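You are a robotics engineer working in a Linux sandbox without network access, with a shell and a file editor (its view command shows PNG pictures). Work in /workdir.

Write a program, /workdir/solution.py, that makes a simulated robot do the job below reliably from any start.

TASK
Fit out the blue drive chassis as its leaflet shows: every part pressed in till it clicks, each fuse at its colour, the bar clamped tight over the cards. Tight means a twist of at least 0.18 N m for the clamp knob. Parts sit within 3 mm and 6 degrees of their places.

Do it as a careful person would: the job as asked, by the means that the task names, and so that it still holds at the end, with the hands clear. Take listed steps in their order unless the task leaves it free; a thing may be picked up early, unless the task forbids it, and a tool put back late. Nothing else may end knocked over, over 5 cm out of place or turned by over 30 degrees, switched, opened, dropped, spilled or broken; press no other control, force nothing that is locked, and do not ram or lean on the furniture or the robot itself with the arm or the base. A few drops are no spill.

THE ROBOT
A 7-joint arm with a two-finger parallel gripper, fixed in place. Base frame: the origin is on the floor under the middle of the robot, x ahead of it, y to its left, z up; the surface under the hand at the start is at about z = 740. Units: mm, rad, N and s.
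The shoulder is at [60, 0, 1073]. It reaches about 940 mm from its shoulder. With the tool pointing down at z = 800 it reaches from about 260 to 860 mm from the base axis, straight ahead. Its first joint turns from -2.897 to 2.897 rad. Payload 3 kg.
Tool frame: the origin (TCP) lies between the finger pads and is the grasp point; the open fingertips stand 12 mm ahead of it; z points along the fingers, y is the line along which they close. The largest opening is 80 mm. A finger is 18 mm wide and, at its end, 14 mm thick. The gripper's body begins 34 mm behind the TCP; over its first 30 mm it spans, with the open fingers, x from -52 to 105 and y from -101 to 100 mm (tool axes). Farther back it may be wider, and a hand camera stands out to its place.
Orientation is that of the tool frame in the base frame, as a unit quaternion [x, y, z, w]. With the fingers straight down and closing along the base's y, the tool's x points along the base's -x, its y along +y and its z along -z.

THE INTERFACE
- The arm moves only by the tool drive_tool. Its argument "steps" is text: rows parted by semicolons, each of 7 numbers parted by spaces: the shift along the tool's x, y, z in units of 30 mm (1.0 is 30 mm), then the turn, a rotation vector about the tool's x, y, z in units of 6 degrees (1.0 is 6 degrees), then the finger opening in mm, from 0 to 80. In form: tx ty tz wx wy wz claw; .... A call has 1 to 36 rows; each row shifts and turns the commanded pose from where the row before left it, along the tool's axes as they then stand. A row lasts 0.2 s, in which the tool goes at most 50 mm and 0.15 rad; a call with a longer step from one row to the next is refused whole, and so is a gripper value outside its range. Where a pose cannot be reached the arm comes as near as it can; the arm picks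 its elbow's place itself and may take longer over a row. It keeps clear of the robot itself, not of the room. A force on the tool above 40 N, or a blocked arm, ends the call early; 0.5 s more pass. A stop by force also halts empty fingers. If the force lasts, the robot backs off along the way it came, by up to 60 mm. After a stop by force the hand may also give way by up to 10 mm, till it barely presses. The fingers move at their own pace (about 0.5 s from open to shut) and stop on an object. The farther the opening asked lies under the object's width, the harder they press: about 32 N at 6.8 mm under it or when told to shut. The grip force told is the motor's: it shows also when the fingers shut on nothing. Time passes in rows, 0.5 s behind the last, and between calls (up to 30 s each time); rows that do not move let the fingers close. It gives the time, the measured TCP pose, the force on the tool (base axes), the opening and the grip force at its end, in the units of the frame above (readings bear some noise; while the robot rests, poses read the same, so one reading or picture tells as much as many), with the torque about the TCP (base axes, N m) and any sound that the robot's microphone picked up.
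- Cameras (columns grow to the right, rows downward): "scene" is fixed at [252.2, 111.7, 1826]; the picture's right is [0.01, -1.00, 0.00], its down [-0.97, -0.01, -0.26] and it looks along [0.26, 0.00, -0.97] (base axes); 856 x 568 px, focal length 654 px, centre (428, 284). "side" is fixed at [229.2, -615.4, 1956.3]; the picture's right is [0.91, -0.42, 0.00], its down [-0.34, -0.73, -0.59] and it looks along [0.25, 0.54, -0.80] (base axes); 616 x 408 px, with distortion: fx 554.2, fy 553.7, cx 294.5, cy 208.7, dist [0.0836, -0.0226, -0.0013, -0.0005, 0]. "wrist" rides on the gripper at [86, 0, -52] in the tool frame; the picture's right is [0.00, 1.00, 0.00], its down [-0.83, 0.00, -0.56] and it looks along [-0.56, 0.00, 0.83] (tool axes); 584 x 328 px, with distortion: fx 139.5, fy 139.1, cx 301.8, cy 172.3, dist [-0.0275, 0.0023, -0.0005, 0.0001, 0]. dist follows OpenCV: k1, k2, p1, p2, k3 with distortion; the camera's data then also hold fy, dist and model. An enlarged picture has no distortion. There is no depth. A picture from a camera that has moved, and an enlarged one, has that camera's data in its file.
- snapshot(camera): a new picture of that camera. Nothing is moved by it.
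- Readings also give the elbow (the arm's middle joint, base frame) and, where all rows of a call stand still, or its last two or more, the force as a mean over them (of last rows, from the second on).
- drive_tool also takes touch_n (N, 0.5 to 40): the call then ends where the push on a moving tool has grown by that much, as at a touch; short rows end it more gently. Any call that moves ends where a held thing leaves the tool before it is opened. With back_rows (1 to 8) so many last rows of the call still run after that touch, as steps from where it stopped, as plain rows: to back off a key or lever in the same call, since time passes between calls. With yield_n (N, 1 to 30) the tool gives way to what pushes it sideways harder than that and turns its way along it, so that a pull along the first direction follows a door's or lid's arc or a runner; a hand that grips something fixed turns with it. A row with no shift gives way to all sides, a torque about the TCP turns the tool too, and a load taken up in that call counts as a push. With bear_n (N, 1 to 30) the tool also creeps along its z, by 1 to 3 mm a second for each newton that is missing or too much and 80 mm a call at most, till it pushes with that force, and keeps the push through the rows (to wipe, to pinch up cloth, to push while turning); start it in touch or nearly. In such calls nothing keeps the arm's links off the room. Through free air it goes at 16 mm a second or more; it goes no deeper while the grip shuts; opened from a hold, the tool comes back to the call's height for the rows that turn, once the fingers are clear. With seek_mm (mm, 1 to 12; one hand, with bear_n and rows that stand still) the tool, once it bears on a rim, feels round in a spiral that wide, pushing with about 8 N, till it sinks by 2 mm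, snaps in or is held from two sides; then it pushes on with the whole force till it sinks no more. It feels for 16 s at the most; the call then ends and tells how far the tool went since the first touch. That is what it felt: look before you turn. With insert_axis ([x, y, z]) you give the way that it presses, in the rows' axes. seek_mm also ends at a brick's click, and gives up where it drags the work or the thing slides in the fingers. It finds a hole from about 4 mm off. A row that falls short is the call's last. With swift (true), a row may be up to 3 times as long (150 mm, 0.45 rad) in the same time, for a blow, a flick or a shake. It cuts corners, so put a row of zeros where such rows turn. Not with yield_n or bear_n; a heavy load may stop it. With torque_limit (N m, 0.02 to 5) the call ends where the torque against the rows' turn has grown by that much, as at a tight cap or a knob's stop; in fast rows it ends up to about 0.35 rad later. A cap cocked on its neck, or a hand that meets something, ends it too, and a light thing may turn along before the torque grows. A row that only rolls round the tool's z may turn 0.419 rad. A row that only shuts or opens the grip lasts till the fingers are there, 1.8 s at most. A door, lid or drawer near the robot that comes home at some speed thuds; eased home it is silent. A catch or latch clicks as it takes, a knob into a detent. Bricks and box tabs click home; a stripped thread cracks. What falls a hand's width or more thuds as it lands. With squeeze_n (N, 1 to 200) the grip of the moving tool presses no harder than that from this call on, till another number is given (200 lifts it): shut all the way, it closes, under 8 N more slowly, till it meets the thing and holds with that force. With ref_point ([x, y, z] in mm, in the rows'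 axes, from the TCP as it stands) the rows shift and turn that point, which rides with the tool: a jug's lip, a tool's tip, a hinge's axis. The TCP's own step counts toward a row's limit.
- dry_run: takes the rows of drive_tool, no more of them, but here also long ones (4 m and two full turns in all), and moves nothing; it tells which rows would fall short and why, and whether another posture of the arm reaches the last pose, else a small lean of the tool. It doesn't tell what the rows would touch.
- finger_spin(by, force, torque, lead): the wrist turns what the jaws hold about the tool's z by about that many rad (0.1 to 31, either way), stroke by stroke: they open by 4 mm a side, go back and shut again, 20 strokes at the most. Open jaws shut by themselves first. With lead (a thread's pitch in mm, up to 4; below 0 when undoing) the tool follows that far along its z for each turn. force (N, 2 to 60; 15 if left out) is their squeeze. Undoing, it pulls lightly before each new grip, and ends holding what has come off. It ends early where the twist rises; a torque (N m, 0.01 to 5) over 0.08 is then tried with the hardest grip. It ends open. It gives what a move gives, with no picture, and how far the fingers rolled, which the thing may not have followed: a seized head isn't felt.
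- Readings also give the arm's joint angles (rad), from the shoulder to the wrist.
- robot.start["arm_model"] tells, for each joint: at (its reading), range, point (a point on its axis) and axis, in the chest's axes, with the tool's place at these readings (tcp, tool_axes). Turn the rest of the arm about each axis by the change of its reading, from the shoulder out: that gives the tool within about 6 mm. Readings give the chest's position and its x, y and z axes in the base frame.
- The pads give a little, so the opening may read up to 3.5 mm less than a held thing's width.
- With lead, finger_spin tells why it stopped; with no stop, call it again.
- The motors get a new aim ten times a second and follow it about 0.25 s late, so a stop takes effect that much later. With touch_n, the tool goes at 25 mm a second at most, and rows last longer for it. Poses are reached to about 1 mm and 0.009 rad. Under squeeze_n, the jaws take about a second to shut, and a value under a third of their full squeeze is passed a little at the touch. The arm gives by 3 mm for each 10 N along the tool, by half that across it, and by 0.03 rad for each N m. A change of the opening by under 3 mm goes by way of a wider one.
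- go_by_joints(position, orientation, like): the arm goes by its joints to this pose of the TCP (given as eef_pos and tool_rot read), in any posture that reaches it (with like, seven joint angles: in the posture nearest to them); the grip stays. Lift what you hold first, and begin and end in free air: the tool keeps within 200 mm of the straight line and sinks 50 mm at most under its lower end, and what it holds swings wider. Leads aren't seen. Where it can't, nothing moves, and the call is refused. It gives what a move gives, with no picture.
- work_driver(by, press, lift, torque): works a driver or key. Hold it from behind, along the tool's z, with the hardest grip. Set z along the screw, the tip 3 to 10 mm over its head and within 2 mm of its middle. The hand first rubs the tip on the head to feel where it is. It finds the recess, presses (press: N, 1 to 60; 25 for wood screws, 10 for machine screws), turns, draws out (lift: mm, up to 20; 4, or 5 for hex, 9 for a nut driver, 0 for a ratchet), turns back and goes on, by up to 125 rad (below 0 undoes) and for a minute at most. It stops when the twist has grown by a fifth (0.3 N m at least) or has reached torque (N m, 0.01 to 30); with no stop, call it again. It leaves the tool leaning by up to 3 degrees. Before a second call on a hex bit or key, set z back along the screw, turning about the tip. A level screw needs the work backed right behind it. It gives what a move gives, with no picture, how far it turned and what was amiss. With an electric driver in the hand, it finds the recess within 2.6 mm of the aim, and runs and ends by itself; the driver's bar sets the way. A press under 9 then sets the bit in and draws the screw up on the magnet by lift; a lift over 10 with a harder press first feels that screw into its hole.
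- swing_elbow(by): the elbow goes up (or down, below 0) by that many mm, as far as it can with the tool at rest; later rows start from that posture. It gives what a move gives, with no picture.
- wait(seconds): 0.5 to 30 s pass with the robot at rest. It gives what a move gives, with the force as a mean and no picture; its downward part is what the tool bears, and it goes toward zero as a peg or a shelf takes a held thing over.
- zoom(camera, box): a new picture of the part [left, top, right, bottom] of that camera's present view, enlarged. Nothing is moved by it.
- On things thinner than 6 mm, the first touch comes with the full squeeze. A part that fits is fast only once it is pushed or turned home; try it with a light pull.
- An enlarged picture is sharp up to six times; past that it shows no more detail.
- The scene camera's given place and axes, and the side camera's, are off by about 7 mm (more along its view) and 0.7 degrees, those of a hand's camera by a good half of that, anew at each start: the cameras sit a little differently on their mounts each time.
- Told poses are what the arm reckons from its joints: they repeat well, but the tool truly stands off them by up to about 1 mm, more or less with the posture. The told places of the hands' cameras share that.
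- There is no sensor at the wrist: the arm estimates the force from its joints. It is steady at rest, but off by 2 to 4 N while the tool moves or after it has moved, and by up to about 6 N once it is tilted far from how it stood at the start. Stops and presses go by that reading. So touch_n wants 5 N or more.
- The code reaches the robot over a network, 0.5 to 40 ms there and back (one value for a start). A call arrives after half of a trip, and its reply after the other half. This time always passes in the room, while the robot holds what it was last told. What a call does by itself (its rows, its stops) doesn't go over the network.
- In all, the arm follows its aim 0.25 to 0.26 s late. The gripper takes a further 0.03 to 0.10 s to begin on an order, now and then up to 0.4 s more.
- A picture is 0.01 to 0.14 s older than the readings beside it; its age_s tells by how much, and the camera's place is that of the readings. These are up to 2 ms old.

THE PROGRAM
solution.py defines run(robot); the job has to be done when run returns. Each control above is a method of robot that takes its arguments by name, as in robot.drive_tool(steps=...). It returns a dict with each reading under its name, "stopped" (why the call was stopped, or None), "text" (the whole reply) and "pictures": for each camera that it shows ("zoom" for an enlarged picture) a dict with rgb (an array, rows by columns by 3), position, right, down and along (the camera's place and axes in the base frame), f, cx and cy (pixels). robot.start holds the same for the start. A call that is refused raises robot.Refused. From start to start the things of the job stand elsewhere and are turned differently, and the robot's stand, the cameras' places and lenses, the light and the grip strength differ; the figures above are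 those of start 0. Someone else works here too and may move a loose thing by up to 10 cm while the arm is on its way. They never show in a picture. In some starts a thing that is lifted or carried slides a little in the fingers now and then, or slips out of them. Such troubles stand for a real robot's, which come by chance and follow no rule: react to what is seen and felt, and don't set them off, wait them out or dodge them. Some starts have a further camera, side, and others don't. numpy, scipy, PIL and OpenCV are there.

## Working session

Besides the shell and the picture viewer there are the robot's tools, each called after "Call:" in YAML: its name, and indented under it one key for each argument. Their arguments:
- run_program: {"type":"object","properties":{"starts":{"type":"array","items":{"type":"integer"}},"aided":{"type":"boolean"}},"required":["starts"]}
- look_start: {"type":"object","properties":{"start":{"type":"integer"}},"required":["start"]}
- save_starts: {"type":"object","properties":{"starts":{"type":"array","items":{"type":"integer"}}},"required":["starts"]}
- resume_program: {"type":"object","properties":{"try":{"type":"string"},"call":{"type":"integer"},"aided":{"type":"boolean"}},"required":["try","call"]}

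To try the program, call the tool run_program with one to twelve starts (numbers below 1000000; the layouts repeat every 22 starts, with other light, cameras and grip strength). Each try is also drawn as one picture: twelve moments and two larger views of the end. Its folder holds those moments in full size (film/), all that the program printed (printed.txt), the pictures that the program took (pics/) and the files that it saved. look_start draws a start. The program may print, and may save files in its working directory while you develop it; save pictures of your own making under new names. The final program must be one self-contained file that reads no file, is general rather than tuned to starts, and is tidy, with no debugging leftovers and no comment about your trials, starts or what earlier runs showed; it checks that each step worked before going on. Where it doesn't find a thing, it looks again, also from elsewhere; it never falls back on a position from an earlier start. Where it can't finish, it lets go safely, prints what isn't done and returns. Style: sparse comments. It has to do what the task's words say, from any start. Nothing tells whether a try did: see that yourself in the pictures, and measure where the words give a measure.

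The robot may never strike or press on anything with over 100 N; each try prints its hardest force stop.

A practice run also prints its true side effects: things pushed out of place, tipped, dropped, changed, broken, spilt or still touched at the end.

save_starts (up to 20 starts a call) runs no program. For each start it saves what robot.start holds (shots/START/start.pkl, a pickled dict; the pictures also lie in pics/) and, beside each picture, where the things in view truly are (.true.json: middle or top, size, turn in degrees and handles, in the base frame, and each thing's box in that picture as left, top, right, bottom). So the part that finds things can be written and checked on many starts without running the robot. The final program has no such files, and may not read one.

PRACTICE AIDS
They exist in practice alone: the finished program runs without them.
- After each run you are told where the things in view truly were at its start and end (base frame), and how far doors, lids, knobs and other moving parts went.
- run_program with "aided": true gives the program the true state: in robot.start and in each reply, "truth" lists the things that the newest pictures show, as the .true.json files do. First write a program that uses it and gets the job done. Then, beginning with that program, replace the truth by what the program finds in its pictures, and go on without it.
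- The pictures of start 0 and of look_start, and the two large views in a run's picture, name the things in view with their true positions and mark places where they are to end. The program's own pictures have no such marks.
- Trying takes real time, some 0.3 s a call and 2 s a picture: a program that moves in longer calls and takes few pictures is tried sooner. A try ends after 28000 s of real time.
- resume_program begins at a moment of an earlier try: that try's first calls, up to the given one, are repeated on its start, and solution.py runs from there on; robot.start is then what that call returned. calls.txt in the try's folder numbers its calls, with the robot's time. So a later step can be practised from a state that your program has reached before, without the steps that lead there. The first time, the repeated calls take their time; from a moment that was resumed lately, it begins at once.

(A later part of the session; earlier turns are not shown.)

```bash
cd /workdir && cat src/40_finding.py src/45_ground.py
```

```text
# ---------------------------------------------------------------- finding things

FAR = 2000.


def disc(radius):
    return cv2.getStructuringElement(cv2.MORPH_ELLIPSE, (2 * int(round(radius)) + 1,) * 2)


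def edge_map(pictures, points):
    """Edges that the pictures agree on at a level grid of points, as doubled directions."""
    total, count = 0, 0
    for picture in pictures:
        tone = picture.read(picture.smooth, points)
        dx, dy = (cv2.Sobel(tone, cv2.CV_32F, *order) / 8 for order in ((0, 1), (1, 0)))
        doubled = np.dstack([(dx * dx - dy * dy).sum(2), 2 * (dx * dy).sum(2)])
        seen = picture.inside(picture.project(points), 3)[..., None]
        total, count = total + seen * doubled / (norm(doubled, axis=2, keepdims=True) + .03), count + seen
    return (total / (count + .5)).astype(np.float32)


def spot_flat(shape, level, pictures, points, yaws):
    """The place of a flat thing, by the edges of its top."""
    spots, along, first, second, _ = shape.samples
    on_top = spots[:, 2] > spots[:, 2].max() - .5

    def template(yaw, step):
        half = int(norm(spots, axis=1).max() / step) + 4
        patch = np.zeros((2 * half + 1, 2 * half + 1, 2), np.float32)
        i, j, _ = (apply(turn(Z, yaw), spots[on_top]) / step + half).round().astype(int).T
        x, y, _ = apply(turn(Z, yaw), along[on_top]).T
        np.add.at(patch, (i, j), -np.column_stack([x * x - y * y, 2 * x * y]))
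        return cv2.GaussianBlur(patch, (0, 0), 1)

    edges = edge_map(pictures, points * (1, 1, 0) + level * Z)
    edges[CHASSIS.solids[2].outside(points * (1, 1, 0)) < 6] = 0
    _, T = best_match(edges, template, points * (1, 1, 0), yaws)
    return shift(z=level - spots[:, 2].max()) @ T


def clue_maps(kind, point, picture, others):
    """Round a point of a picture: how well each pixel suits an outline, an inner edge or the inside."""
    half = int(norm(kind.shape.corners - kind.middle, axis=1).max()) + 28
    scale, centre = picture.scale(point), picture.project(point)
    pixels = (centre + scale * grid(-half, half + 1, -half, half + 1, 1)[..., :2]).astype(np.float32)
    blur = max(.45 * scale, .1)
    tone = sample(cv2.GaussianBlur(picture.smooth, (0, 0), blur), pixels)
    colour = cv2.morphologyEx(sample(cv2.GaussianBlur(picture.mask(*kind.colours), (0, 0), blur), pixels), cv2.MORPH_CLOSE, disc(3))
    rays = np.dstack([(pixels - picture.centre) / picture.f, np.ones(pixels.shape[:2])]) @ picture.T[:3, :3].T
    depth = first_hit([*others, *picture.hand], picture.eye, rays.reshape(-1, 3)).reshape(pixels.shape[:2])
    hidden = (depth < picture.f / scale - 6) | ~picture.inside(pixels)
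    slopes = [cv2.Sobel(tone, cv2.CV_32F, *order) / 8 for order in ((0, 1), (1, 0))]
    rims, inner = [], []
    for x, y in ring(0, 0, 1, 16):
        edge = norm(x * slopes[0] + y * slopes[1], axis=2)
        edge = cv2.GaussianBlur(edge / (edge + .2), (0, 0), 1)
        inside, outside = (ndimage.shift(colour, (way * x, way * y), order=1, mode="nearest") for way in (2, -2))
        rims.append(.7 * edge + .6 * inside - .4 * outside)
        inner.append(.4 * edge + .6 * colour)
    maps = np.array(rims + inner + [.6 * colour])
    maps[:, hidden] = .35
    return maps, centre, scale


def rough_poses(kind, point, pictures, others, floors):
    """The poses near a point that suit the pictures best: some upright, some lying, some leaning."""
    attitudes = kind.attitudes
    spots, along, first, second = (np.einsum("nij,pj->npi", attitudes[:, :3, :3], v) for v in kind.outline)
    heights = apply(attitudes, kind.middle)[:, 2]
    views = []
    for picture in pictures:
        maps, centre, scale = clue_maps(kind, point, picture, others)
        sight, size = unit(picture.eye - point), maps.shape[1]
        flat = np.array([picture.project(point + axis) - centre for axis in (X, Y, Z)]) / scale
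        a, b = first @ sight, second @ sight
        normal = (along @ flat)[..., ::-1] * (1, -1)
        normal *= np.sign((normal * ((first + second) @ flat)).sum(-1, keepdims=True))
        layer = (np.arctan2(normal[..., 1], normal[..., 0]) * 8 / np.pi).round().astype(int) % 16
        layer = np.where(a * b < 0, layer, np.where(a > 0, layer + 16, 32))
        weight = np.where(a * b < 0, 1, .35).astype(np.float32)
        cells = ((picture.project(point + spots) - centre) / scale).round().astype(int) + size // 2
        views.append((maps.ravel(), (layer * size + cells[..., 0]) * size + cells[..., 1], weight / weight.sum(1)[:, None], flat, size))

    def rate(which, places):
        total = 0
        for maps, index, weight, flat, size in views:
            moves = np.clip(((places - point) @ flat).round().astype(int), -25, 25) @ (size, 1)
            total += np.einsum("nmp,np->nm", maps.take(index[which, None] + moves[..., None], mode="clip"), weight[which])
        return total / len(views)

    around = grid(-12, 13, -12, 13, 3).reshape(-1, 3) + point * (1, 1, 0)
    around = np.concatenate([around + floor * Z for floor in floors])
    upright, level = attitudes[:, 2, 2] > .999, abs(attitudes[:, 2, :3]).max(1) > .999
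    poses = []
    for group, count in ((upright, 3), (level & ~upright, 6), (~level, 10)):
        which = np.flatnonzero(group)
        places = around + heights[which, None, None] * Z
        for step, kept in ((2, 200), (1.5, 100), (1, 50), (0, 50)):
            scores = rate(which, places)
            best = np.argsort(-scores.max(1))[:kept]
            which, found = which[best], places[best, scores[best].argmax(1)]
            places = found[:, None] + step * np.array(list(product((-1, 0, 1), repeat=3)))
        for i, place in zip(which, found):
            T = shift(*place - heights[i] * Z) @ attitudes[i]
            if len(poses) < count and not any(alike(kind, T, other) for other in poses):
                poses.append(T)
    return poses


def alike(kind, A, B):
    """Whether the body fills much the same space in both poses."""
    half = np.array(kind.size) / 2
    corners = apply(inv(A) @ B, kind.shape.solids[0].corners) - kind.middle
    return (abs(corners) - half).max() < 2.6


def paintwork(kind, poses, pictures, others):
    """Above zero where print and holes show as expected, below it where the faces look wrong."""
    total, count = 0, 20
    for T, picture in zip(poses, pictures):
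        points, normals, marked = kind.faces
        points, blockers = apply(T, points), [*others, *picture.hand, *kind.shape.placed(T)[1:]]
        seen = (unit(picture.eye - points) @ T[:3, :3] * normals).sum(1) > .35
        seen &= picture.inside(picture.project(points))
        seen[seen] = first_hit(blockers, picture.eye, points[seen] - picture.eye) > 1
        for normal in np.unique(normals[seen], axis=0):
            face = seen & (normals @ normal > 0)
            value = picture.read(picture.tones[2], points[face])
            foreign = np.clip(abs(np.log(value / np.median(value))) / .3 - .5, 0, 1)
            if kind.colours:
                missing = 1 - picture.read(picture.mask(*kind.colours), points[face])
                foreign = np.maximum(foreign, missing * (.4 if "dark" in kind.colours else 1))
            total += np.where(marked[face], 2 * (foreign - .25), -foreign).sum()
            count += face.sum()
    return total / count


def refine(kind, T, pictures, others, spread=(2, 2, 2, .12, .12, .12), reaches=(2.5, 1.8, 1.2, .8, .7)):
    """The part fitted from a near pose. Its merit is about 0.8 if it is right, and under 0.4 if not."""
    T, poses = fit(kind.shape, T, pictures, spread, reaches, others)
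    return Part(kind, T, agreement(kind.shape, poses, pictures, others) + paintwork(kind, poses, pictures, others))


def locate(kind, point, pictures, others, floors=(0,)):
    """The best pose for a part of this kind near the point, and its lead over the lookalikes."""
    def rank(part):
        misfit = abs(apply(part.T, kind.shape.corners)[:, 2].min() - np.array(floors)).min()
        return part.merit + .04 * (abs(part.T[2, :3]).max() > .997) - .03 * np.clip(misfit - 1.5, 0, 4)

    best = max((refine(kind, T, pictures, others) for T in rough_poses(kind, point, pictures, others, floors)), key=rank)
    flips = [refine(kind, best.T @ turned, pictures, others, reaches=(1.5, 1, .7)) for turned in kind.lookalikes]
    flips.sort(key=rank, reverse=True)
    return flips[0], rank(flips[0]) - rank(flips[1])


def depth_image(picture, solids):
    """For each pixel, the distance along the view to the nearest solid."""
    pixels = grid(.5, picture.size[0], .5, picture.size[1], 2)[..., :2].swapaxes(0, 1)
    rays = np.dstack([(pixels - picture.centre) / picture.f, np.ones(pixels.shape[:2])]) @ picture.T[:3, :3].T
    depth = np.minimum(first_hit([*solids, *picture.hand], picture.eye, rays.reshape(-1, 3)), FAR)
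    return cv2.resize(depth.reshape(pixels.shape[:2]).astype(np.float32), picture.size, interpolation=cv2.INTER_NEAREST)


def hull(pictures, images, depths, points):
    """At each point, the mean of the images over the pictures that see it, and how many do."""
    total, count = 0, 0
    for picture, image, depth in zip(pictures, images, depths):
        pixels = picture.project(points)
        seen = picture.inside(pixels, 2) & ((points - picture.eye) @ picture.T[:3, 2] < sample(depth, pixels) + 2)
        total, count = total + seen * sample(image, pixels), count + seen
    return total / np.maximum(count, 1), count


def blobs(colour, pictures, depths, area, levels):
    """Part-sized patches of a colour that the pictures agree on, as (strength, point), the best first."""
    images = []
    for picture in pictures:
        mask = picture.mask(colour)
        closed = cv2.morphologyEx(mask, cv2.MORPH_CLOSE, disc(3 * picture.f / picture.eye[2]))
        lettering = np.clip(closed - mask - .4, 0, 1) * (picture.tones[2] > .8) * (colour == "dark")
        images.append(closed + 2 * cv2.GaussianBlur(lettering, (0, 0), 2))
    layers = []
    for level in levels:
        mean, count = hull(pictures, images, depths, area + level * Z)
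        layers.append(cv2.GaussianBlur((mean ** 2 * np.minimum(count, 2) / 2).astype(np.float32), (0, 0), 1.7))
    layers = np.array(layers)
    flat = ndimage.gaussian_filter(layers.max(0) + layers.mean(0), 1) / 2
    strength, found = flat - 1.2 * ndimage.gaussian_filter(flat, 9), []
    while strength.max() > .1:
        i, j = np.unravel_index(strength.argmax(), strength.shape)
        found.append((strength[i, j], area[i, j] + Z * np.average(levels, weights=layers[:, i, j] ** 2)))
        strength[norm(area - area[i, j], axis=2) < 17] = 0
    return found


def clutter_map(pictures, solids):
    """Heights of what is neither bare table nor one of the solids; what no picture shows counts too."""
    area = grid(*np.column_stack([Ground.CORNER, Ground.CORNER + Ground.SIZE]).ravel() + 1.5, 4)
    images, depths = [], []
    for picture in pictures:
        _, saturation, value = picture.tones
        foreign = (saturation > .13) | (value < .4)
        images.append(cv2.dilate(cv2.morphologyEx(foreign.astype(np.float32), cv2.MORPH_OPEN, disc(1)), disc(1)))
        explained = cv2.erode(depth_image(picture, solids), disc(4 * picture.f / picture.eye[2]))
        depths.append(np.where(explained < FAR, 0, FAR).astype(np.float32))
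    heights = np.zeros(area.shape[:2], np.float32)
    for level in range(2, 50, 5):
        mean, count = hull(pictures, images, depths, area + level * Z)
        heights[(mean > .8) & (count > 1)] = level + 4
    shown = sum(picture.inside(picture.project(area)) for picture in pictures)
    heights[shown < 2] = 55
    return cv2.resize(heights, Ground.SIZE[::-1], interpolation=cv2.INTER_NEAREST)


# ---------------------------------------------------------------- free room

class Ground:
    """A height map of what stands on the table, one cell to the mm, with widened copies."""
    CORNER, SIZE = np.array([-520, -720]), (960, 1360)
    MARGINS = (0, 1, 2, 3, 5, 8, 12)

    def __init__(self, solids, clutter=None):
        self.height = np.zeros(self.SIZE, np.float32) if clutter is None else clutter.copy()
        for solid in solids:
            self.raise_to(solid)

    def raise_to(self, solid):
        low = np.maximum(np.floor(solid.corners.min(0)[:2] - self.CORNER), 0).astype(int)
        high = np.minimum(np.ceil(solid.corners.max(0)[:2] - self.CORNER) + 1, self.SIZE).astype(int)
        if (high <= low).any():
            return
        x, y = np.ogrid[low[0]:high[0], low[1]:high[1]]
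        top, bottom = np.inf, -np.inf
        for (nx, ny, nz), offset in zip(solid.normals, solid.offsets):
            level = (offset + .01 - nx * (x + self.CORNER[0]) - ny * (y + self.CORNER[1])) / (nz or 1e-9)
            top, bottom = (np.minimum(top, level), bottom) if nz >= 0 else (top, np.maximum(bottom, level))
        window = self.height[low[0]:high[0], low[1]:high[1]]
        np.maximum(window, np.where(top >= bottom, top, 0), out=window, casting="unsafe")

    @cached_property
    def widened(self):
        maps, current = {0: self.height}, self.height
        for radius in range(1, self.MARGINS[-1] + 1):
            form = cv2.MORPH_RECT if radius % 5 in (2, 4) else cv2.MORPH_CROSS
            current = cv2.dilate(current, cv2.getStructuringElement(form, (3, 3)))
            if radius in self.MARGINS:
                maps[radius] = current
        return maps

    def cells(self, points):
        index = np.clip((points[..., :2] - self.CORNER + .5).astype(int), 0, np.subtract(self.SIZE, 1))
        return index[..., 0] * self.SIZE[1] + index[..., 1]

    def under(self, points, margin=0):
        return (self.widened[margin] if margin else self.height).take(self.cells(points))

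    def room(self, points, headroom):
        """For each set of points, the widest margin that it keeps; -1 where it touches."""
        cells, levels = self.cells(points), points[..., 2]
        room, clear = np.full(len(points), -1), np.arange(len(points))
        for margin in self.MARGINS:
            gaps = levels[clear] - self.widened[margin].take(cells[clear])
            clear = clear[gaps.min(-1) >= headroom(margin)]
            room[clear] = margin
        return room

    def finger_room(self, tools, opening):
        return self.room(apply(tools, finger_skin(round(opening))), lambda margin: .6)

    def palm_room(self, tools):
        return self.room(apply(tools, PALM_SKIN), lambda margin: margin)

    def hand_room(self, tools, opening, load=None):
        points = np.vstack([PALM_SKIN, finger_skin(round(opening))] + ([] if load is None else [load]))
        return self.room(apply(tools, points), lambda margin: margin)

    def misses_ball(self, centre, radius):
        points = grid(-radius, radius, -radius, radius, 8).reshape(-1, 3) + centre
        spare = radius ** 2 - ((points - centre) ** 2).sum(1)
        return (self.under(points, 5) < centre[2] - np.sqrt(np.maximum(spare, 0)))[spare > 0].all()

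    def in_sight(self, eye, point, spare):
        """The share of a small disc round the point that the eye can see."""
        spots = point + np.column_stack([ring(0, 0, spare, 6), np.zeros(6)])
        points = spots[:, None] + (eye - spots)[:, None] * np.linspace(0, 1, 120)[:, None]
        return (self.under(points) <= points[..., 2] + 2).all(1).mean()


@lru_cache(None)
def finger_skin(opening):
    solids = finger_shape(opening).solids
    return np.concatenate([solid.skin(step) for solid, step in zip(solids, (4.5, 9) * 2)])


PALM_SKIN = np.concatenate([solid.skin(16) for solid in PALM.solids])
PALM_SKIN = PALM_SKIN[(np.array([solid.outside(PALM_SKIN) for solid in PALM.solids]) > -1).all(0)]
```

```bash
cd /workdir && cat src/50_arm.py src/55_scene.py src/60_cell.py
```

```text
# ---------------------------------------------------------------- the arm

class Linkage:
    """The arm's joints, to foresee what it can reach and where its links will be."""

    def __init__(self, start):
        model = start["arm_model"]
        chest = pose(np.transpose(start["chest axes"]), start["chest position"])
        self.rest = np.array(model["at"])
        self.low, self.high = np.transpose(model["range"])
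        self.points = apply(chest, model["point"])
        self.axes = unit(np.array(model["axis"]) @ chest[:3, :3].T)
        self.tool = chest @ pose(Rotation.from_matrix(np.transpose(model["tool_axes"])).as_matrix(), model["tcp"])

    def forward(self, joints):
        turns = Rotation.from_rotvec(self.axes * (joints - self.rest)[:, None]).as_matrix()
        links = pose(turns, self.points - np.einsum("nij,nj->ni", turns, self.points))
        for i in range(1, 7):
            links[i] = links[i - 1] @ links[i]
        points = np.einsum("nij,nj->ni", links[:, :3, :3], self.points) + links[:, :3, 3]
        return links[6] @ self.tool, points, np.einsum("nij,nj->ni", links[:, :3, :3], self.axes)

    def solve(self, target, joints=None, rounds=12):
        """Joint angles for a pose in the base frame, or None; with no joints given, elbow up."""
        centring = .3 if joints is None else 0
        if joints is None:
            azimuth = np.arctan2(target[1, 3], target[0, 3])
            roll = azimuth - np.radians(bearing(target)[1])
            roll = (roll + 1.25 * np.pi) % (2 * np.pi) - 1.25 * np.pi
            joints, rounds = np.array([azimuth, .5, 0, 1.7, 0, .9, roll]), 30
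        for _ in range(rounds):
            tool, points, axes = self.forward(joints)
            error = np.r_[(target - tool)[:3, 3] / 300, untwist(target @ inv(tool))[3:]]
            if norm(error) < .002:
                return joints
            rates = np.vstack([np.cross(axes, tool[:3, 3] - points).T / 300, axes.T])
            back = rates.T @ inv(rates @ rates.T + 1e-3 * np.eye(6))
            wish = np.array([0, 0, -centring * joints[2], 0, 0, 0, 0])
            step = back @ error + min(1, 20 * norm(error)) * (wish - back @ rates @ wish)
            joints = joints + step * min(1, .4 / abs(step).max())
            joints = np.clip(joints, self.low + (.08, .08, .08, .42, .08, .1, .1), self.high - .1)
        return None

    def balls(self, joints):
        """Centres and radii of spheres round the wrist and the forearm."""
        _, points, axes = self.forward(joints)
        places = [(0, 0, 62), (90, 0, 60), (85, 90, 52), (70, 170, 55), (0, 260, 68)]
        return [(points[5] + side * axes[5] - back * axes[4], radius) for side, back, radius in places]


def bearing(T):
    """A tool pose as its swing away from straight down and its yaw in degrees."""
    tilt = swing(-Z, T[:3, 2])
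    return tilt, heading(-(spin(-tilt) @ T)[:3, 0])


def between(A, B, mm=42., degrees=7.5, long_way=False):
    """Poses from A (left out) to B, a row apart at the most."""
    (tilt_a, yaw_a), (tilt_b, yaw_b) = bearing(A), bearing(B)
    yaw = (yaw_b - yaw_a + 180) % 360 - 180
    yaw -= 360 * np.sign(yaw) * long_way
    way = (B - A)[:3, 3]
    count = int(max(norm(way) / mm, (abs(yaw) + np.degrees(norm(tilt_b - tilt_a))) / degrees)) + 1
    return [shift(*(A[:3, 3] + t * way)) @ spin(tilt_a + t * (tilt_b - tilt_a)) @ turn(Z, yaw_a + t * yaw) @ DOWN
            for t in np.arange(1, count + 1) / count]


class Arm:
    """Drives the robot in the chassis frame and keeps track of the commanded pose."""

    def __init__(self, robot):
        self.robot, self.reading = robot, robot.start
        self.linkage = Linkage(robot.start)
        self.camera = Picture(robot.start["pictures"]["wrist"])
        self.frame, self.lens = np.eye(4), np.eye(4)
        self.aim = self.tool
        self.mount = inv(self.tool) @ self.camera.told
        self.opening = self.width
        self.snapped = False

    @property
    def tool(self):
        rotation = Rotation.from_quat(self.reading["tool_rot"]).as_matrix()
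        return inv(self.frame) @ pose(rotation, self.reading["eef_pos"])

    @property
    def width(self):
        return self.reading["gripper_width"]

    @property
    def joints(self):
        return np.array(self.reading["joint angles"])

    def set_frame(self, frame):
        self.aim = inv(frame) @ self.frame @ self.aim
        self.frame = frame

    def take(self, reply):
        self.reading = reply
        self.snapped |= any(sound in reply["text"] for sound in ("snap", "click"))
        extra = [l for l in reply["text"].split("\n") if not l.startswith(("time_s", "eef_pos", "tool_rot", "ft_", "mean force", "gripper_", "joint", "elbow", "chest"))]  #dbg
        LOG.append(f"{reply['time_s']} {self.tool[:3, 3]} tilt {np.degrees(bearing(self.tool)[0][:2])} yaw {bearing(self.tool)[1]:.1f} err {(self.tool - self.aim)[:3, 3]} F {reply['ft_force']} w {self.width} {reply['gripper_force']} q {reply['joint angles']} {' '.join(extra)}")  #dbg
        return reply["stopped"]

    def drive(self, path, **options):
        """Goes through the poses, one row each, and tells why it stopped early, if it did."""
        for first in range(0, len(path), 36):
            start, rows = self.aim, []
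            for target in path[first:first + 36]:
                step = untwist(inv(self.aim) @ target)
                rows.append([*step[:3] / 30, *np.degrees(step[3:]) / 6, self.opening])
                self.aim = target
            steps = ";".join(" ".join(f"{value:.5f}" for value in row) for row in rows)
            try:
                stopped = self.take(self.robot.drive_tool(steps=steps, **options))
            except self.robot.Refused as refusal:
                self.aim = start
                raise Trouble(f"a move was refused ({refusal})")
            if stopped:
                way = unit((self.aim - start)[:3, 3])
                on_line = shift(*way * (way @ (self.tool - self.aim)[:3, 3])) @ self.aim
                self.aim = on_line if "row's line" in stopped else self.tool
                return stopped
        return None

    def resync(self):
        """In free air, draws the reckoned command towards the measured place."""
        self.aim = shift(*.35 * (self.tool - self.aim)[:3, 3]) @ self.aim

    def raise_elbow(self):
        try:
            self.take(self.robot.swing_elbow(by=150))
        except self.robot.Refused:
            pass

    def move(self, target, mm=42., **options):
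        return self.drive(between(self.aim, target, mm), **options)

    def grip(self, opening, **options):
        self.opening = float(np.clip(opening, 0, 80))
        return self.drive([self.aim] * 2, **options)

    def settle(self, target, tip=(0, 0, 0), within=.3, degrees=.5):
        """Brings a point of the tool exactly to its place, against the joints' friction."""
        for _ in range(7):
            miss = apply(target, tip) - apply(self.tool, tip)
            twisted = untwist(inv(self.tool) @ target)[3:]
            straight = np.degrees(norm(twisted)) < degrees
            if norm(miss * (1, 1, .5)) < within and straight:
                return
            turned = self.aim if straight else self.aim @ shift(*tip) @ spin(.6 * twisted) @ inv(shift(*tip))
            if self.move(shift(*.6 * miss * min(1, 5 / norm(miss))) @ turned):
                return

    def photograph(self, point, zoom):
        """An enlarged picture of the hand camera, round a point."""
        self.camera.T = self.tool @ self.mount @ self.lens
        half = self.camera.size / 2 / zoom
        middle = np.clip(self.camera.project(np.asarray(point, float)), half, self.camera.size - half)
        box = [round(float(value), 1) for value in (*middle - half, *middle + half)]
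        picture = Picture(self.robot.zoom(camera="wrist", box=box)["pictures"]["zoom"])
        picture.T = inv(self.frame) @ picture.told @ self.lens
        picture.tool = picture.T @ inv(self.mount @ self.lens)
        picture.hand = finger_shape(round(self.width)).placed(picture.tool) + PALM.placed(picture.tool)[:1]
        picture.number = len(SHOTS); SHOTS.append((picture.told, picture.T, picture.tool, self.width))  #dbg
        return picture


# ---------------------------------------------------------------- what is known of the table

class Scene:
    """Fixtures, parts and clutter. Until they have been seen, generous bounds stand for them."""

    def __init__(self):
        self.fixtures = {"chassis": (CHASSIS, np.eye(4)), "wall": (WALL, np.eye(4)),
                         "leaflet": (LEAFLET, shift(100)), "other leaflet": (LEAFLET, shift(100, -690))}
        self.parts, self.pictures = [], []
        self.clutter = np.full(Ground.SIZE, 95, np.float32)
        self.grounds = {}

    def place_of(self, name):
        return self.fixtures[name][1] if name in self.fixtures else None

    def solids(self, *without):
        things = [*self.fixtures.values(), *((p.kind.shape, p.T) for p in self.parts if p not in without)]
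        return [solid for shape, T in things for solid in shape.placed(T)]

    def around(self, point, *without, radius=170):
        """The solids that may hide something at the point."""
        return [solid for solid in self.solids(*without) if solid.outside(point) < radius]

    def ground(self, *without):
        solids = self.solids(*without)
        key = (sum(solid.corners.sum() for solid in solids), len(solids), self.clutter.sum())
        if key not in self.grounds:
            self.grounds = dict([*self.grounds.items()][-2:] + [(key, Ground(solids, self.clutter))])
        return self.grounds[key]

    def floors(self, kind, point):
        """The levels at which a part near the point may rest."""
        floors = [0]
        for name, level in (("tray", TRAY_TOP), ("rack", RACK_TOP), ("chassis", BOARD_TOP)):
            if name in self.fixtures:
                shape, T = self.fixtures[name]
                outside = min(solid.outside(point * (1, 1, 0) + 3 * Z) for solid in shape.placed(T))
                if outside < (-2 if name == "chassis" else 8):
                    floors += [level, SOCKET_TOP if name == "chassis" else level - kind.sink]
        return floors

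    def views(self, point, least_scale=0., most=3):
        """The closest pictures that show a point from different sides."""
        ground, chosen = self.ground(*(p for p in self.parts if norm(p.middle - point) < 15)), []
        for picture in sorted(self.pictures, key=lambda p: -p.scale(point)):
            if len(chosen) < most and picture.scale(point) >= least_scale and picture.shows(point, 20):
                sides = [norm(swing(unit(picture.eye - point), unit(other.eye - point))) for other in chosen]
                open_view = first_hit(picture.hand, picture.eye, (point - picture.eye)[None])[0] > 1
                if min(sides, default=1) > .22 and open_view and ground.in_sight(picture.eye, point + 4 * Z, 8) > .3:
                    chosen.append(picture)
        return chosen

    def find_fixtures(self):
        pictures, walls = self.pictures, CHASSIS.solids
        self.clutter = np.zeros(Ground.SIZE, np.float32)

        def settle_on(name, shape, guesses, least):
            T = max(guesses, key=lambda T: agreement(shape, [T] * len(pictures), pictures, walls))
            T, poses = fit(shape, T, pictures, (4, 4, .5, .003, .003, .03), (4, 3, 2, 1.5, 1), walls)
            note(name, untwist(T) * (1, 1, 1, 57, 57, 57), agreement(shape, poses, pictures, walls))  #dbg
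            if agreement(shape, poses, pictures, walls) > least:
                self.fixtures[name] = (shape, T)

        for name, ys in (("leaflet", (-30, 30)), ("other leaflet", (-750, -690))):
            seeing = [p for p in pictures if len(visible_edges(LEAFLET, shift(125, ys[1]), p, walls)[0]) > 60]
            guesses = [slide_onto(LEAFLET, shift(125, y), p, 35, walls) for p in seeing for y in ys]
            settle_on(name, LEAFLET, guesses + [shift(125, ys[1])], .45)
        tray = spot_flat(TRAY, TRAY_TOP, pictures, grid(-260, 240, -520, 420, 2), range(0, 360, 3))
        settle_on("tray", TRAY, [tray], .4)

    def find_cards(self):
        """Finds the rack by its row of card handles, and the cards in it."""
        pictures, area = self.pictures, grid(-400, 290, -520, 440, 2)
        depths = [depth_image(picture, self.solids()) for picture in pictures]
        handles = hull(pictures, [p.mask("red", "blue") for p in pictures], depths, area + 82 * Z)[0] ** 3

        def template(yaw, step):
            x, y, _ = np.moveaxis(grid(-90, 91, -90, 91, step) @ turn(Z, yaw)[:3, :3], -1, 0)
            return (abs(x) < 20) * (abs(y) < 70) * (abs((y + 15) % RACK_PITCH - 15) < 6) - .3 * (abs(x) < 32) * (abs(y) < 80)

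        _, rack = best_match(handles.astype(np.float32), template, area, range(-90, 90, 2))
        return rack

    def candidates(self, colour, near=None, radius=150):
        """Points at which a part of this colour may lie."""
        area = grid(-420, 280, -520, 440, 3) if near is None else grid(-radius, radius, -radius, radius, 3) + near * (1, 1, 0)
        solids = self.solids()
        depths = [depth_image(picture, solids) for picture in self.pictures]
        found = blobs(colour, self.pictures, depths, area.astype(np.float32), (4, 11, 18, 25, 32, 39))
        return [(strength, point) for strength, point in found if min(s.outside(point) for s in solids) > -1]


# ---------------------------------------------------------------- getting about and looking

class Cell:
    """The arm in its surroundings: safe ways and good views."""

    def __init__(self, robot):
        self.arm = Arm(robot)
        self.scene = Scene()
        self.load = None

    def can_hold(self, tool, ground, joints=None):
        """Joint angles at which the arm reaches the pose with its links clear, or None."""
        joints = self.arm.linkage.solve(self.arm.frame @ tool, joints)
        if joints is not None:
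            back = inv(self.arm.frame)
            if all(ground.misses_ball(apply(back, centre), radius) for centre, radius in self.arm.linkage.balls(joints)):
                return joints
        return None

    def can_follow(self, path, ground):
        joints = self.arm.joints
        for tool in path:
            joints = self.can_hold(tool, ground, joints)
            if joints is None:
                return False
        return True

    def routes(self, start, target):
        """Ways from start to target as lists of corners, the lowest and straightest first."""
        lowest = min(start[2, 3], target[2, 3])
        for detour in (None, -40, -160):
            for level in np.arange(lowest, max(lowest + 1, 360), 20):
                a, b = (shift(z=max(0, level - T[2, 3])) @ T for T in (start, target))
                bends = [] if detour is None else [shift(min(0, detour - T[0, 3])) @ T for T in (a, b)]
                yield [a, *bends, b]

    def travel(self, target, opening=None):
        """Rises, crosses clear of everything and comes down to the target."""
        arm, ground = self.arm, self.scene.ground()
        opening = arm.opening if opening is None else opening
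        width = arm.width if self.load is not None else opening
        load = None if self.load is None else self.load.skin
        if abs(arm.joints[2]) > .35 and arm.aim[2, 3] > 90:
            arm.raise_elbow()
        for long_way in (False, True):
            tried = 0
            for corners in self.routes(arm.aim, target):
                legs = [(a, b, long_way and abs(bearing(a)[1] - bearing(b)[1]) > 1) for a, b in zip(corners, corners[1:])]
                swept = [T for a, b, around in legs for T in between(a, b, 20, 8, around)]
                if ground.hand_room(np.array([corners[0]] + swept), width, load).min() < 12:
                    continue
                rise = between(arm.aim, corners[0]) + [corners[0]] if corners[0][2, 3] > arm.aim[2, 3] + 1 else []
                cross = [T for a, b, around in legs for T in between(a, b, long_way=around)]
                sink = [corners[-1]] + between(corners[-1], target, 30) if corners[-1][2, 3] > target[2, 3] + 1 else []
                tried += 1
                if tried % 4 == 1 and self.can_follow((rise + cross + sink)[::-2][::-1], ground):
                    if opening != arm.opening and rise:
                        self.follow(rise[:-1])
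                        rise = []
                    arm.opening = opening
                    return self.follow(rise + cross + sink)
        raise Trouble("no free way to a place")

    def follow(self, path, **options):
        stopped = self.arm.drive(path, **options)
        self.check_load()
        if stopped:
            raise Trouble(f"the arm was {stopped}")
        self.arm.resync()

    def check_load(self):
        pass

    def camera_pose(self, eye, rotation):
        tool = rotation.copy()
        tool[:3, 3] = eye - tool[:3, :3] @ self.arm.mount[:3, 3]
        return tool

    def viewpoints(self, point, distance, earlier, yaws):
        """Tool poses from which the hand camera sees the point, the best first."""
        ground, options = self.scene.ground(), []
        here, (_, yaw_now) = self.arm.aim[:3, 3], bearing(self.arm.aim)
        for elevation, count in ((88, 1), (72, 8), (57, 12), (44, 12)):
            for x, y in ring(0, 0, np.cos(np.radians(elevation)), count):
                back = np.array([x, y, np.sin(np.radians(elevation))])
                eye = point + distance * back
                novelty = min([35] + [np.degrees(norm(swing(back, unit(other - point)))) for other in earlier])
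                cost = 150 * (1 - ground.in_sight(eye, point, 8)) - 4 * novelty - .5 * elevation
                for yaw in yaws:
                    upright = turn(Z, yaw) @ DOWN
                    tilt = swing(upright[:3, :3] @ (-.31, 0, .95), -back)
                    tilt *= max(0, 1 - .36 / norm(tilt))
                    tool = self.camera_pose(eye, spin(tilt) @ upright)
                    effort = 60 * norm(tilt) + .1 * abs(yaw - yaw_now) + .03 * norm(tool[:3, 3] - here)
                    options.append((cost + effort, tool))
        for _, tool in sorted(options, key=lambda option: option[0]):
            if ground.hand_room(tool[None], 80)[0] >= 12 and self.can_hold(tool, ground) is not None:
                yield tool

    def look(self, point, distance=230, zoom=4, earlier=(), yaws=range(-90, 151, 30)):
        """A picture of the point, from another side than the earlier eyes."""
        for _, tool in zip(range(4), self.viewpoints(point, distance, earlier, yaws)):
            try:
                self.travel(tool, 80)
            except Trouble:
                continue
            return self.arm.photograph(point, zoom)
        return None

    def find_chassis(self):
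        """Finds the chassis and calibrates the hand camera on it."""
        arm = self.arm
        level = grid(-200, 1100, -1100, 1100, 6, 755)
        pictures = [Picture(data) for data in arm.robot.start["pictures"].values()]
        _, rough = max((spot_chassis(p, level, range(-90, 91, 5)) for p in pictures), key=lambda match: match[0])
        arm.set_frame(rough @ shift(z=-15))
        views = [((-190, 0, 330), 0, 0 * X, 2.5), ((-70, -200, 250), 90, 0 * X, 4), ((-140, -80, 230), 0, 25 * X, 4),
                 ((-210, 0, 210), 0, -25 * Y, 4), ((-140, 80, 230), 0, -25 * X, 4), ((-100, 160, 250), -70, 0 * X, 4)]
        pictures = []
        for eye, yaw, tilt, zoom in views:
            try:
                self.travel(self.camera_pose(eye, spin(np.radians(tilt)) @ turn(Z, yaw) @ DOWN), 80)
            except Trouble:
                continue
            picture = arm.photograph((-20, eye[1] / 6, 20), zoom)
            found = np.eye(4)
            if not pictures:
                score, found = spot_chassis(picture, grid(-250, 250, -300, 300, 2.5, 15), range(-12, 13))
                note("chassis", score, untwist(found))  #dbg
                found = found @ shift(z=-15)
            found = slide_onto(CHASSIS, found, picture, 12)
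            found, _ = fit(CHASSIS, found, [picture], (5, 5, 5, .01, .01, .03), (4, 3, 2, 1.5))
            note("view", untwist(found) * (1, 1, 1, 57, 57, 57), support(CHASSIS, found, picture).mean())  #dbg
            picture.T = inv(found) @ picture.T
            pictures.append(picture)
            frame, arm.lens = calibrate(pictures, arm.frame, arm.lens)
            arm.set_frame(frame)
            note("  frame", untwist(frame) * (1, 1, 1, 57.3, 57.3, 57.3), "lens", untwist(arm.lens) * (1, 1, 1, 100, 100, 100))  #dbg
        if len(pictures) < 4 or agreement(CHASSIS, [np.eye(4)] * len(pictures), pictures) < .3:
            raise Trouble("the chassis was not found")
        return pictures
```

```bash
cd /workdir && cat dev/collect.py dev/off.py dev/tile.py dev/t_loc.py dev/t_fix.py dev/t_blob.py; ls runs; ls runs/011_* | head -40
```

```text
def run(robot):
    t0=time.time()
    c = Cell(robot); arm=c.arm
    try:
        pics = c.find_chassis()
        th={}
        def keep(r):
            for t in r.get('truth') or []:
                th[tuple(t['centre'])]=t
        z0=robot.zoom
        def zoom(**k):
            r=z0(**k); keep(r); return r
        arm.robot=type('R',(),dict(zoom=staticmethod(zoom),drive_tool=staticmethod(robot.drive_tool),swing_elbow=staticmethod(robot.swing_elbow),Refused=robot.Refused,start=robot.start))
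        keep(robot.start)
        for p in ((-240,220),(-240,-40),(-240,-300),(-60,-380),(110,-360),(80,-170),(-60,-170),(-60,200),(90,250)):
            c.look(np.array([*p,0.]),390,2.4,yaws=[0])
        close=[]
        P=[(t['name'],apply(inv(arm.frame),t['centre'])) for t in th.values()]
        P=[(n,p) for n,p in P if n!='axis card']
        P.sort(key=lambda a:a[1][1])
        for n,p in P:
            want=2 if ('knob' in n or 'bar' in n or 'card' in n) else 3
            for k in range(4):
                eyes=[]
                for q in close:
                    if q.shows(p,25) and all(norm(swing(unit(q.eye-p),unit(e-p)))>.35 for e in eyes): eyes.append(q.eye)
                if len(eyes)>=want: break
                q=c.look(p,earlier=eyes) if 'bar' not in n and 'card' not in n else c.look(p,260,3,earlier=eyes)
                if q is None: print('no view',n,p); break
                close.append(q)
        print('t',time.time()-t0, time.process_time(),len(close))
        pickle.dump(dict(frame=arm.frame,lens=arm.lens,mount=arm.mount,shots=SHOTS,truth=list(th.values())),open('state.pkl','wb'))
    except Exception: traceback.print_exc()
    open('log.txt','w').write('\n'.join(LOG))
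import sol, json, glob, pickle, cv2, numpy as np, time
from sol import *
from tile import tile
def run_dir(start, prefix=''):
    return sorted(glob.glob(f'/workdir/runs/{prefix}*_start{start}'))[-1]
def load_run(d):
    st=pickle.load(open(d+'/state.pkl','rb')); P=[]
    for k,(f,(told,T,tool,w)) in enumerate(zip(sorted(glob.glob(d+'/pics/*zoom.png')),st['shots'])):
        j=json.load(open(f[:-3]+'json')); j['rgb']=cv2.imread(f)[...,::-1]; p=Picture(j)
        p.T=inv(st['frame'])@p.told@st['lens']; p.tool=p.T@inv(st['mount']@st['lens']); p.number=k
        p.hand=finger_shape(round(w)).placed(p.tool)+PALM.placed(p.tool)[:1]; P.append(p)
    return st,P
def draw(p,items,k=1.5,others=(),crop=None):
    im=cv2.resize(p.rgb[...,::-1],None,fx=k,fy=k,interpolation=cv2.INTER_CUBIC); im=(255*(im/255.)**.8).astype(np.uint8)
    for shape,T in items:
        _,u,_=visible_edges(shape,T,p,others)
        for q in u: cv2.circle(im,tuple(np.round((q+.5)*k-.5).astype(int)),1,(255,0,255),-1)
    if crop is not None:
        c=(p.project(crop[0])*k).astype(int); r=crop[1]; im=cv2.copyMakeBorder(im,r,r,r,r,0)
        c=np.clip(c,0,np.array(im.shape[1::-1])-2*r); im=im[c[1]:c[1]+2*r,c[0]:c[0]+2*r].copy()
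    return im
def tw(T): return untwist(T)*(1,1,1,57.3,57.3,57.3)

def truth_of(st):
    out=[]
    for t in st['truth']:
        out.append((t['name'],apply(inv(st['frame']),t['centre']),t['yaw']-heading(st['frame'][:3,0]),t['tilt']))
    return out
def crop(p,point,r=110,k=1.):
    im=cv2.resize(p.rgb[...,::-1],None,fx=k,fy=k,interpolation=cv2.INTER_CUBIC); im=(255*(im/255.)**.8).astype(np.uint8)
    c=(p.project(point)*k).astype(int); im=cv2.copyMakeBorder(im,r,r,r,r,0); c=np.clip(c,0,np.array(im.shape[1::-1])-2*r)
    return im[c[1]:c[1]+2*r,c[0]:c[0]+2*r].copy()
import cv2,glob,sys,numpy as np
def tile(ims,cols,out):
    h=max(i.shape[0] for i in ims); w=max(i.shape[1] for i in ims); rows=-(-len(ims)//cols)
    O=np.zeros((rows*h,cols*w,3),np.uint8)
    for k,i in enumerate(ims): r,c=divmod(k,cols); O[r*h:r*h+i.shape[0],c*w:c*w+i.shape[1]]=i
    cv2.imwrite(out,O)
if __name__=='__main__':
    run,cols,scale=sys.argv[1],int(sys.argv[2]),float(sys.argv[3])
    f=sorted(glob.glob(f'/workdir/runs/{run}/pics/*zoom.png')); ims=[]
    for i in eval('list(['+','.join(sys.argv[4:])+'])'):
        im=cv2.resize(cv2.imread(f[i]),None,fx=scale,fy=scale,interpolation=cv2.INTER_AREA); cv2.putText(im,str(i),(3,14),0,.5,(255,0,255),1); ims.append(im)
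    tile(ims,cols,'/workdir/pics/a.png')
from off import *
import sys
from multiprocessing import Pool
F=pickle.load(open('fix.pkl','rb'))
K={k.name:k for k in FUSES+[RELAY,BLOCK,KNOB]}; K['clamp knob']=KNOB
def views(P,c,n=3):
    Q=[]
    for p in sorted([p for p in P if p.shows(c,22)],key=lambda p:-p.scale(c)):
        if all(norm(swing(unit(p.eye-c),unit(q.eye-c)))>.25 for q in Q) and len(Q)<n: Q.append(p)
    return Q
def one(s):
    rng=np.random.default_rng(s); out=[]
    st,P=load_run(run_dir(s,'01[123]')); others=CHASSIS.solids+TRAY.placed(F[s]['tray'])+LEAFLET.placed(F[s]['leaflet'])
    for n,c,yaw,tilt in truth_of(st):
        if n not in K: continue
        k=K[n]; Q=views(P,c); t=time.time()
        pt=c+rng.uniform(-5,5,3)
        fl=(0,) if TRAY.placed(F[s]['tray'])[0].outside(c*(1,1,0)+5*Z)>10 else (0,TRAY_TOP,TRAY_TOP-k.sink)
        r,mg=locate(k,pt,Q,others,fl); dt=time.time()-t
        cor=k.shape.corners; mid=apply(r.T,(cor.min(0)+cor.max(0))/2)
        dy=(heading(r.T[:3,1])-yaw+90)%180-90 if abs(r.T[2,1])<.9 else np.nan
        if k.round: dy=(dy+18)%36-18
        alt=None
        if 'green' in k.colours: alt=locate(BLOCK if k is not BLOCK else FUSES[1],pt,Q,others,fl)[0].merit
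        out.append((s,n,c,norm(mid-c),lean(r.T)-tilt,dy,r.merit,mg,alt,dt,r.T))
    return out
if __name__=='__main__':
    R=sum(Pool(2).map(one,range(22)),[]); pickle.dump(R,open('loc.pkl','wb'))
    for n in K:
        r=[x for x in R if x[1]==n]
        if r: print(n,len(r),'err',np.percentile([x[3] for x in r],[50,90]),'merit',np.percentile([x[6] for x in r],[0,10,50]),'margin',np.percentile([x[7] for x in r],[0,10,50]),'alt',np.percentile([x[8] or 0 for x in r],[50,100]),'t',np.mean([x[9] for x in r]).round(2))
    for x in R:
        if x[3]>3 or abs(x[4])>6 or abs(x[5])>6 or (x[8] or -1)>x[6]-.1: print(x[0],x[1],x[2],np.array([*x[3:8],x[8] or 0]))
from off import *
from multiprocessing import Pool
def one(s):
    st,P=load_run(run_dir(s,'01[123]')); sc=Scene(); sc.pictures=P[:15]; LOG.clear(); t=time.time()
    sc.find_fixtures(); R=sc.find_cards()
    tc=[x for x in truth_of(st) if 'main' in x[0]][0]
    out=f"{s} {' '.join(LOG)} rack {R[:2,3]-tc[1][:2]} {(heading(R[:3,1])-tc[2]+90)%180-90:.1f} t{time.time()-t:.1f}"
    cards=[Part(AXIS_CARD if k else MAIN_CARD,R@shift(0,30*k,90)) for k in range(-2,3)]
    Q=P[:15]+P[-6:]
    o=[]
    for flip in (0,180):
        m=[]
        for c in cards:
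            oth=RACK.placed(R)+[x for d in cards if d is not c for x in d.solids]
            sc.pictures=P; V=sc.views(c.middle)
            r=refine(c.kind,c.T@turn(Z,flip),V,oth,(3,2,1,.04,.01,.04)); m.append(r.merit)
            if not flip: o.append(tw(inv(R)@r.T)[[0,1,2,3,5]].round(1))
        out+=f" {np.array(m)}"
    return out,o
if __name__=='__main__':
    import re
    for k,(out,o) in enumerate(Pool(2).map(one,range(22))):
        print(re.sub(r' +',' ',out))
        if k<3: print(np.array(o))
from t_loc import *
C={'relay':'dark','clamp knob':'dark','terminal block':'green','green fuse':'green','yellow fuse':'yellow','orange fuse':'orange','main card':'red','axis card':'blue'}
for s in range(22):
    st,P=load_run(run_dir(s,'01[123]')); Q=P[:15]; fixed=CHASSIS.solids+TRAY.placed(F[s]['tray'])+LEAFLET.placed(F[s]['leaflet'])
    area=grid(-400,290,-520,420,3); t=time.time(); tr=truth_of(st); line=[]
    for col in ('dark','green','yellow','orange','red','blue'):
        B=blobs(col,Q,area,(4,11,18,25,32) if col not in ('red','blue') else (74,80,86),fixed); o=[]
        for v,p in B:
            d=[norm((c-p)[:2]) for n,c,_,_ in tr if C.get(n)==col]
            o.append(f"{min(d):.0f}" if min(d)<16 else f"({v*100:.0f}:{p[0]:.0f},{p[1]:.0f})")
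        last=max([i for i,x in enumerate(o) if x[0]!='(']+[0]); n=sum(x[0]!='(' for x in o)
        miss=[c for nn,c,_,_ in tr if C.get(nn)==col and not any(norm((c-p)[:2])<16 for v,p in B)]
        line.append(f"{col[0]}:{' '.join(o[:last+1])}+{len(o)-last-1}"+(f" MISS{miss}" if miss else ''))
    print(s,' | '.join(line),round(time.time()-t,1))
003_start11
004_start11
005_start0
006_start0
007_start0
008_start0
009_start0
010_start0
010_start1
011_start12
011_start20
012_start0
012_start1
012_start2
012_start3
012_start4
012_start5
012_start6
012_start7
012_start8
012_start9
013_start10
013_start11
013_start13
013_start14
013_start15
013_start16
013_start17
013_start18
013_start19
013_start21
runs/011_start12:
calls.txt
film
film.png
log.txt
pics
printed.txt
solution.py
state.pkl

runs/011_start20:
calls.txt
film
film.png
log.txt
pics
printed.txt
solution.py
state.pkl
```

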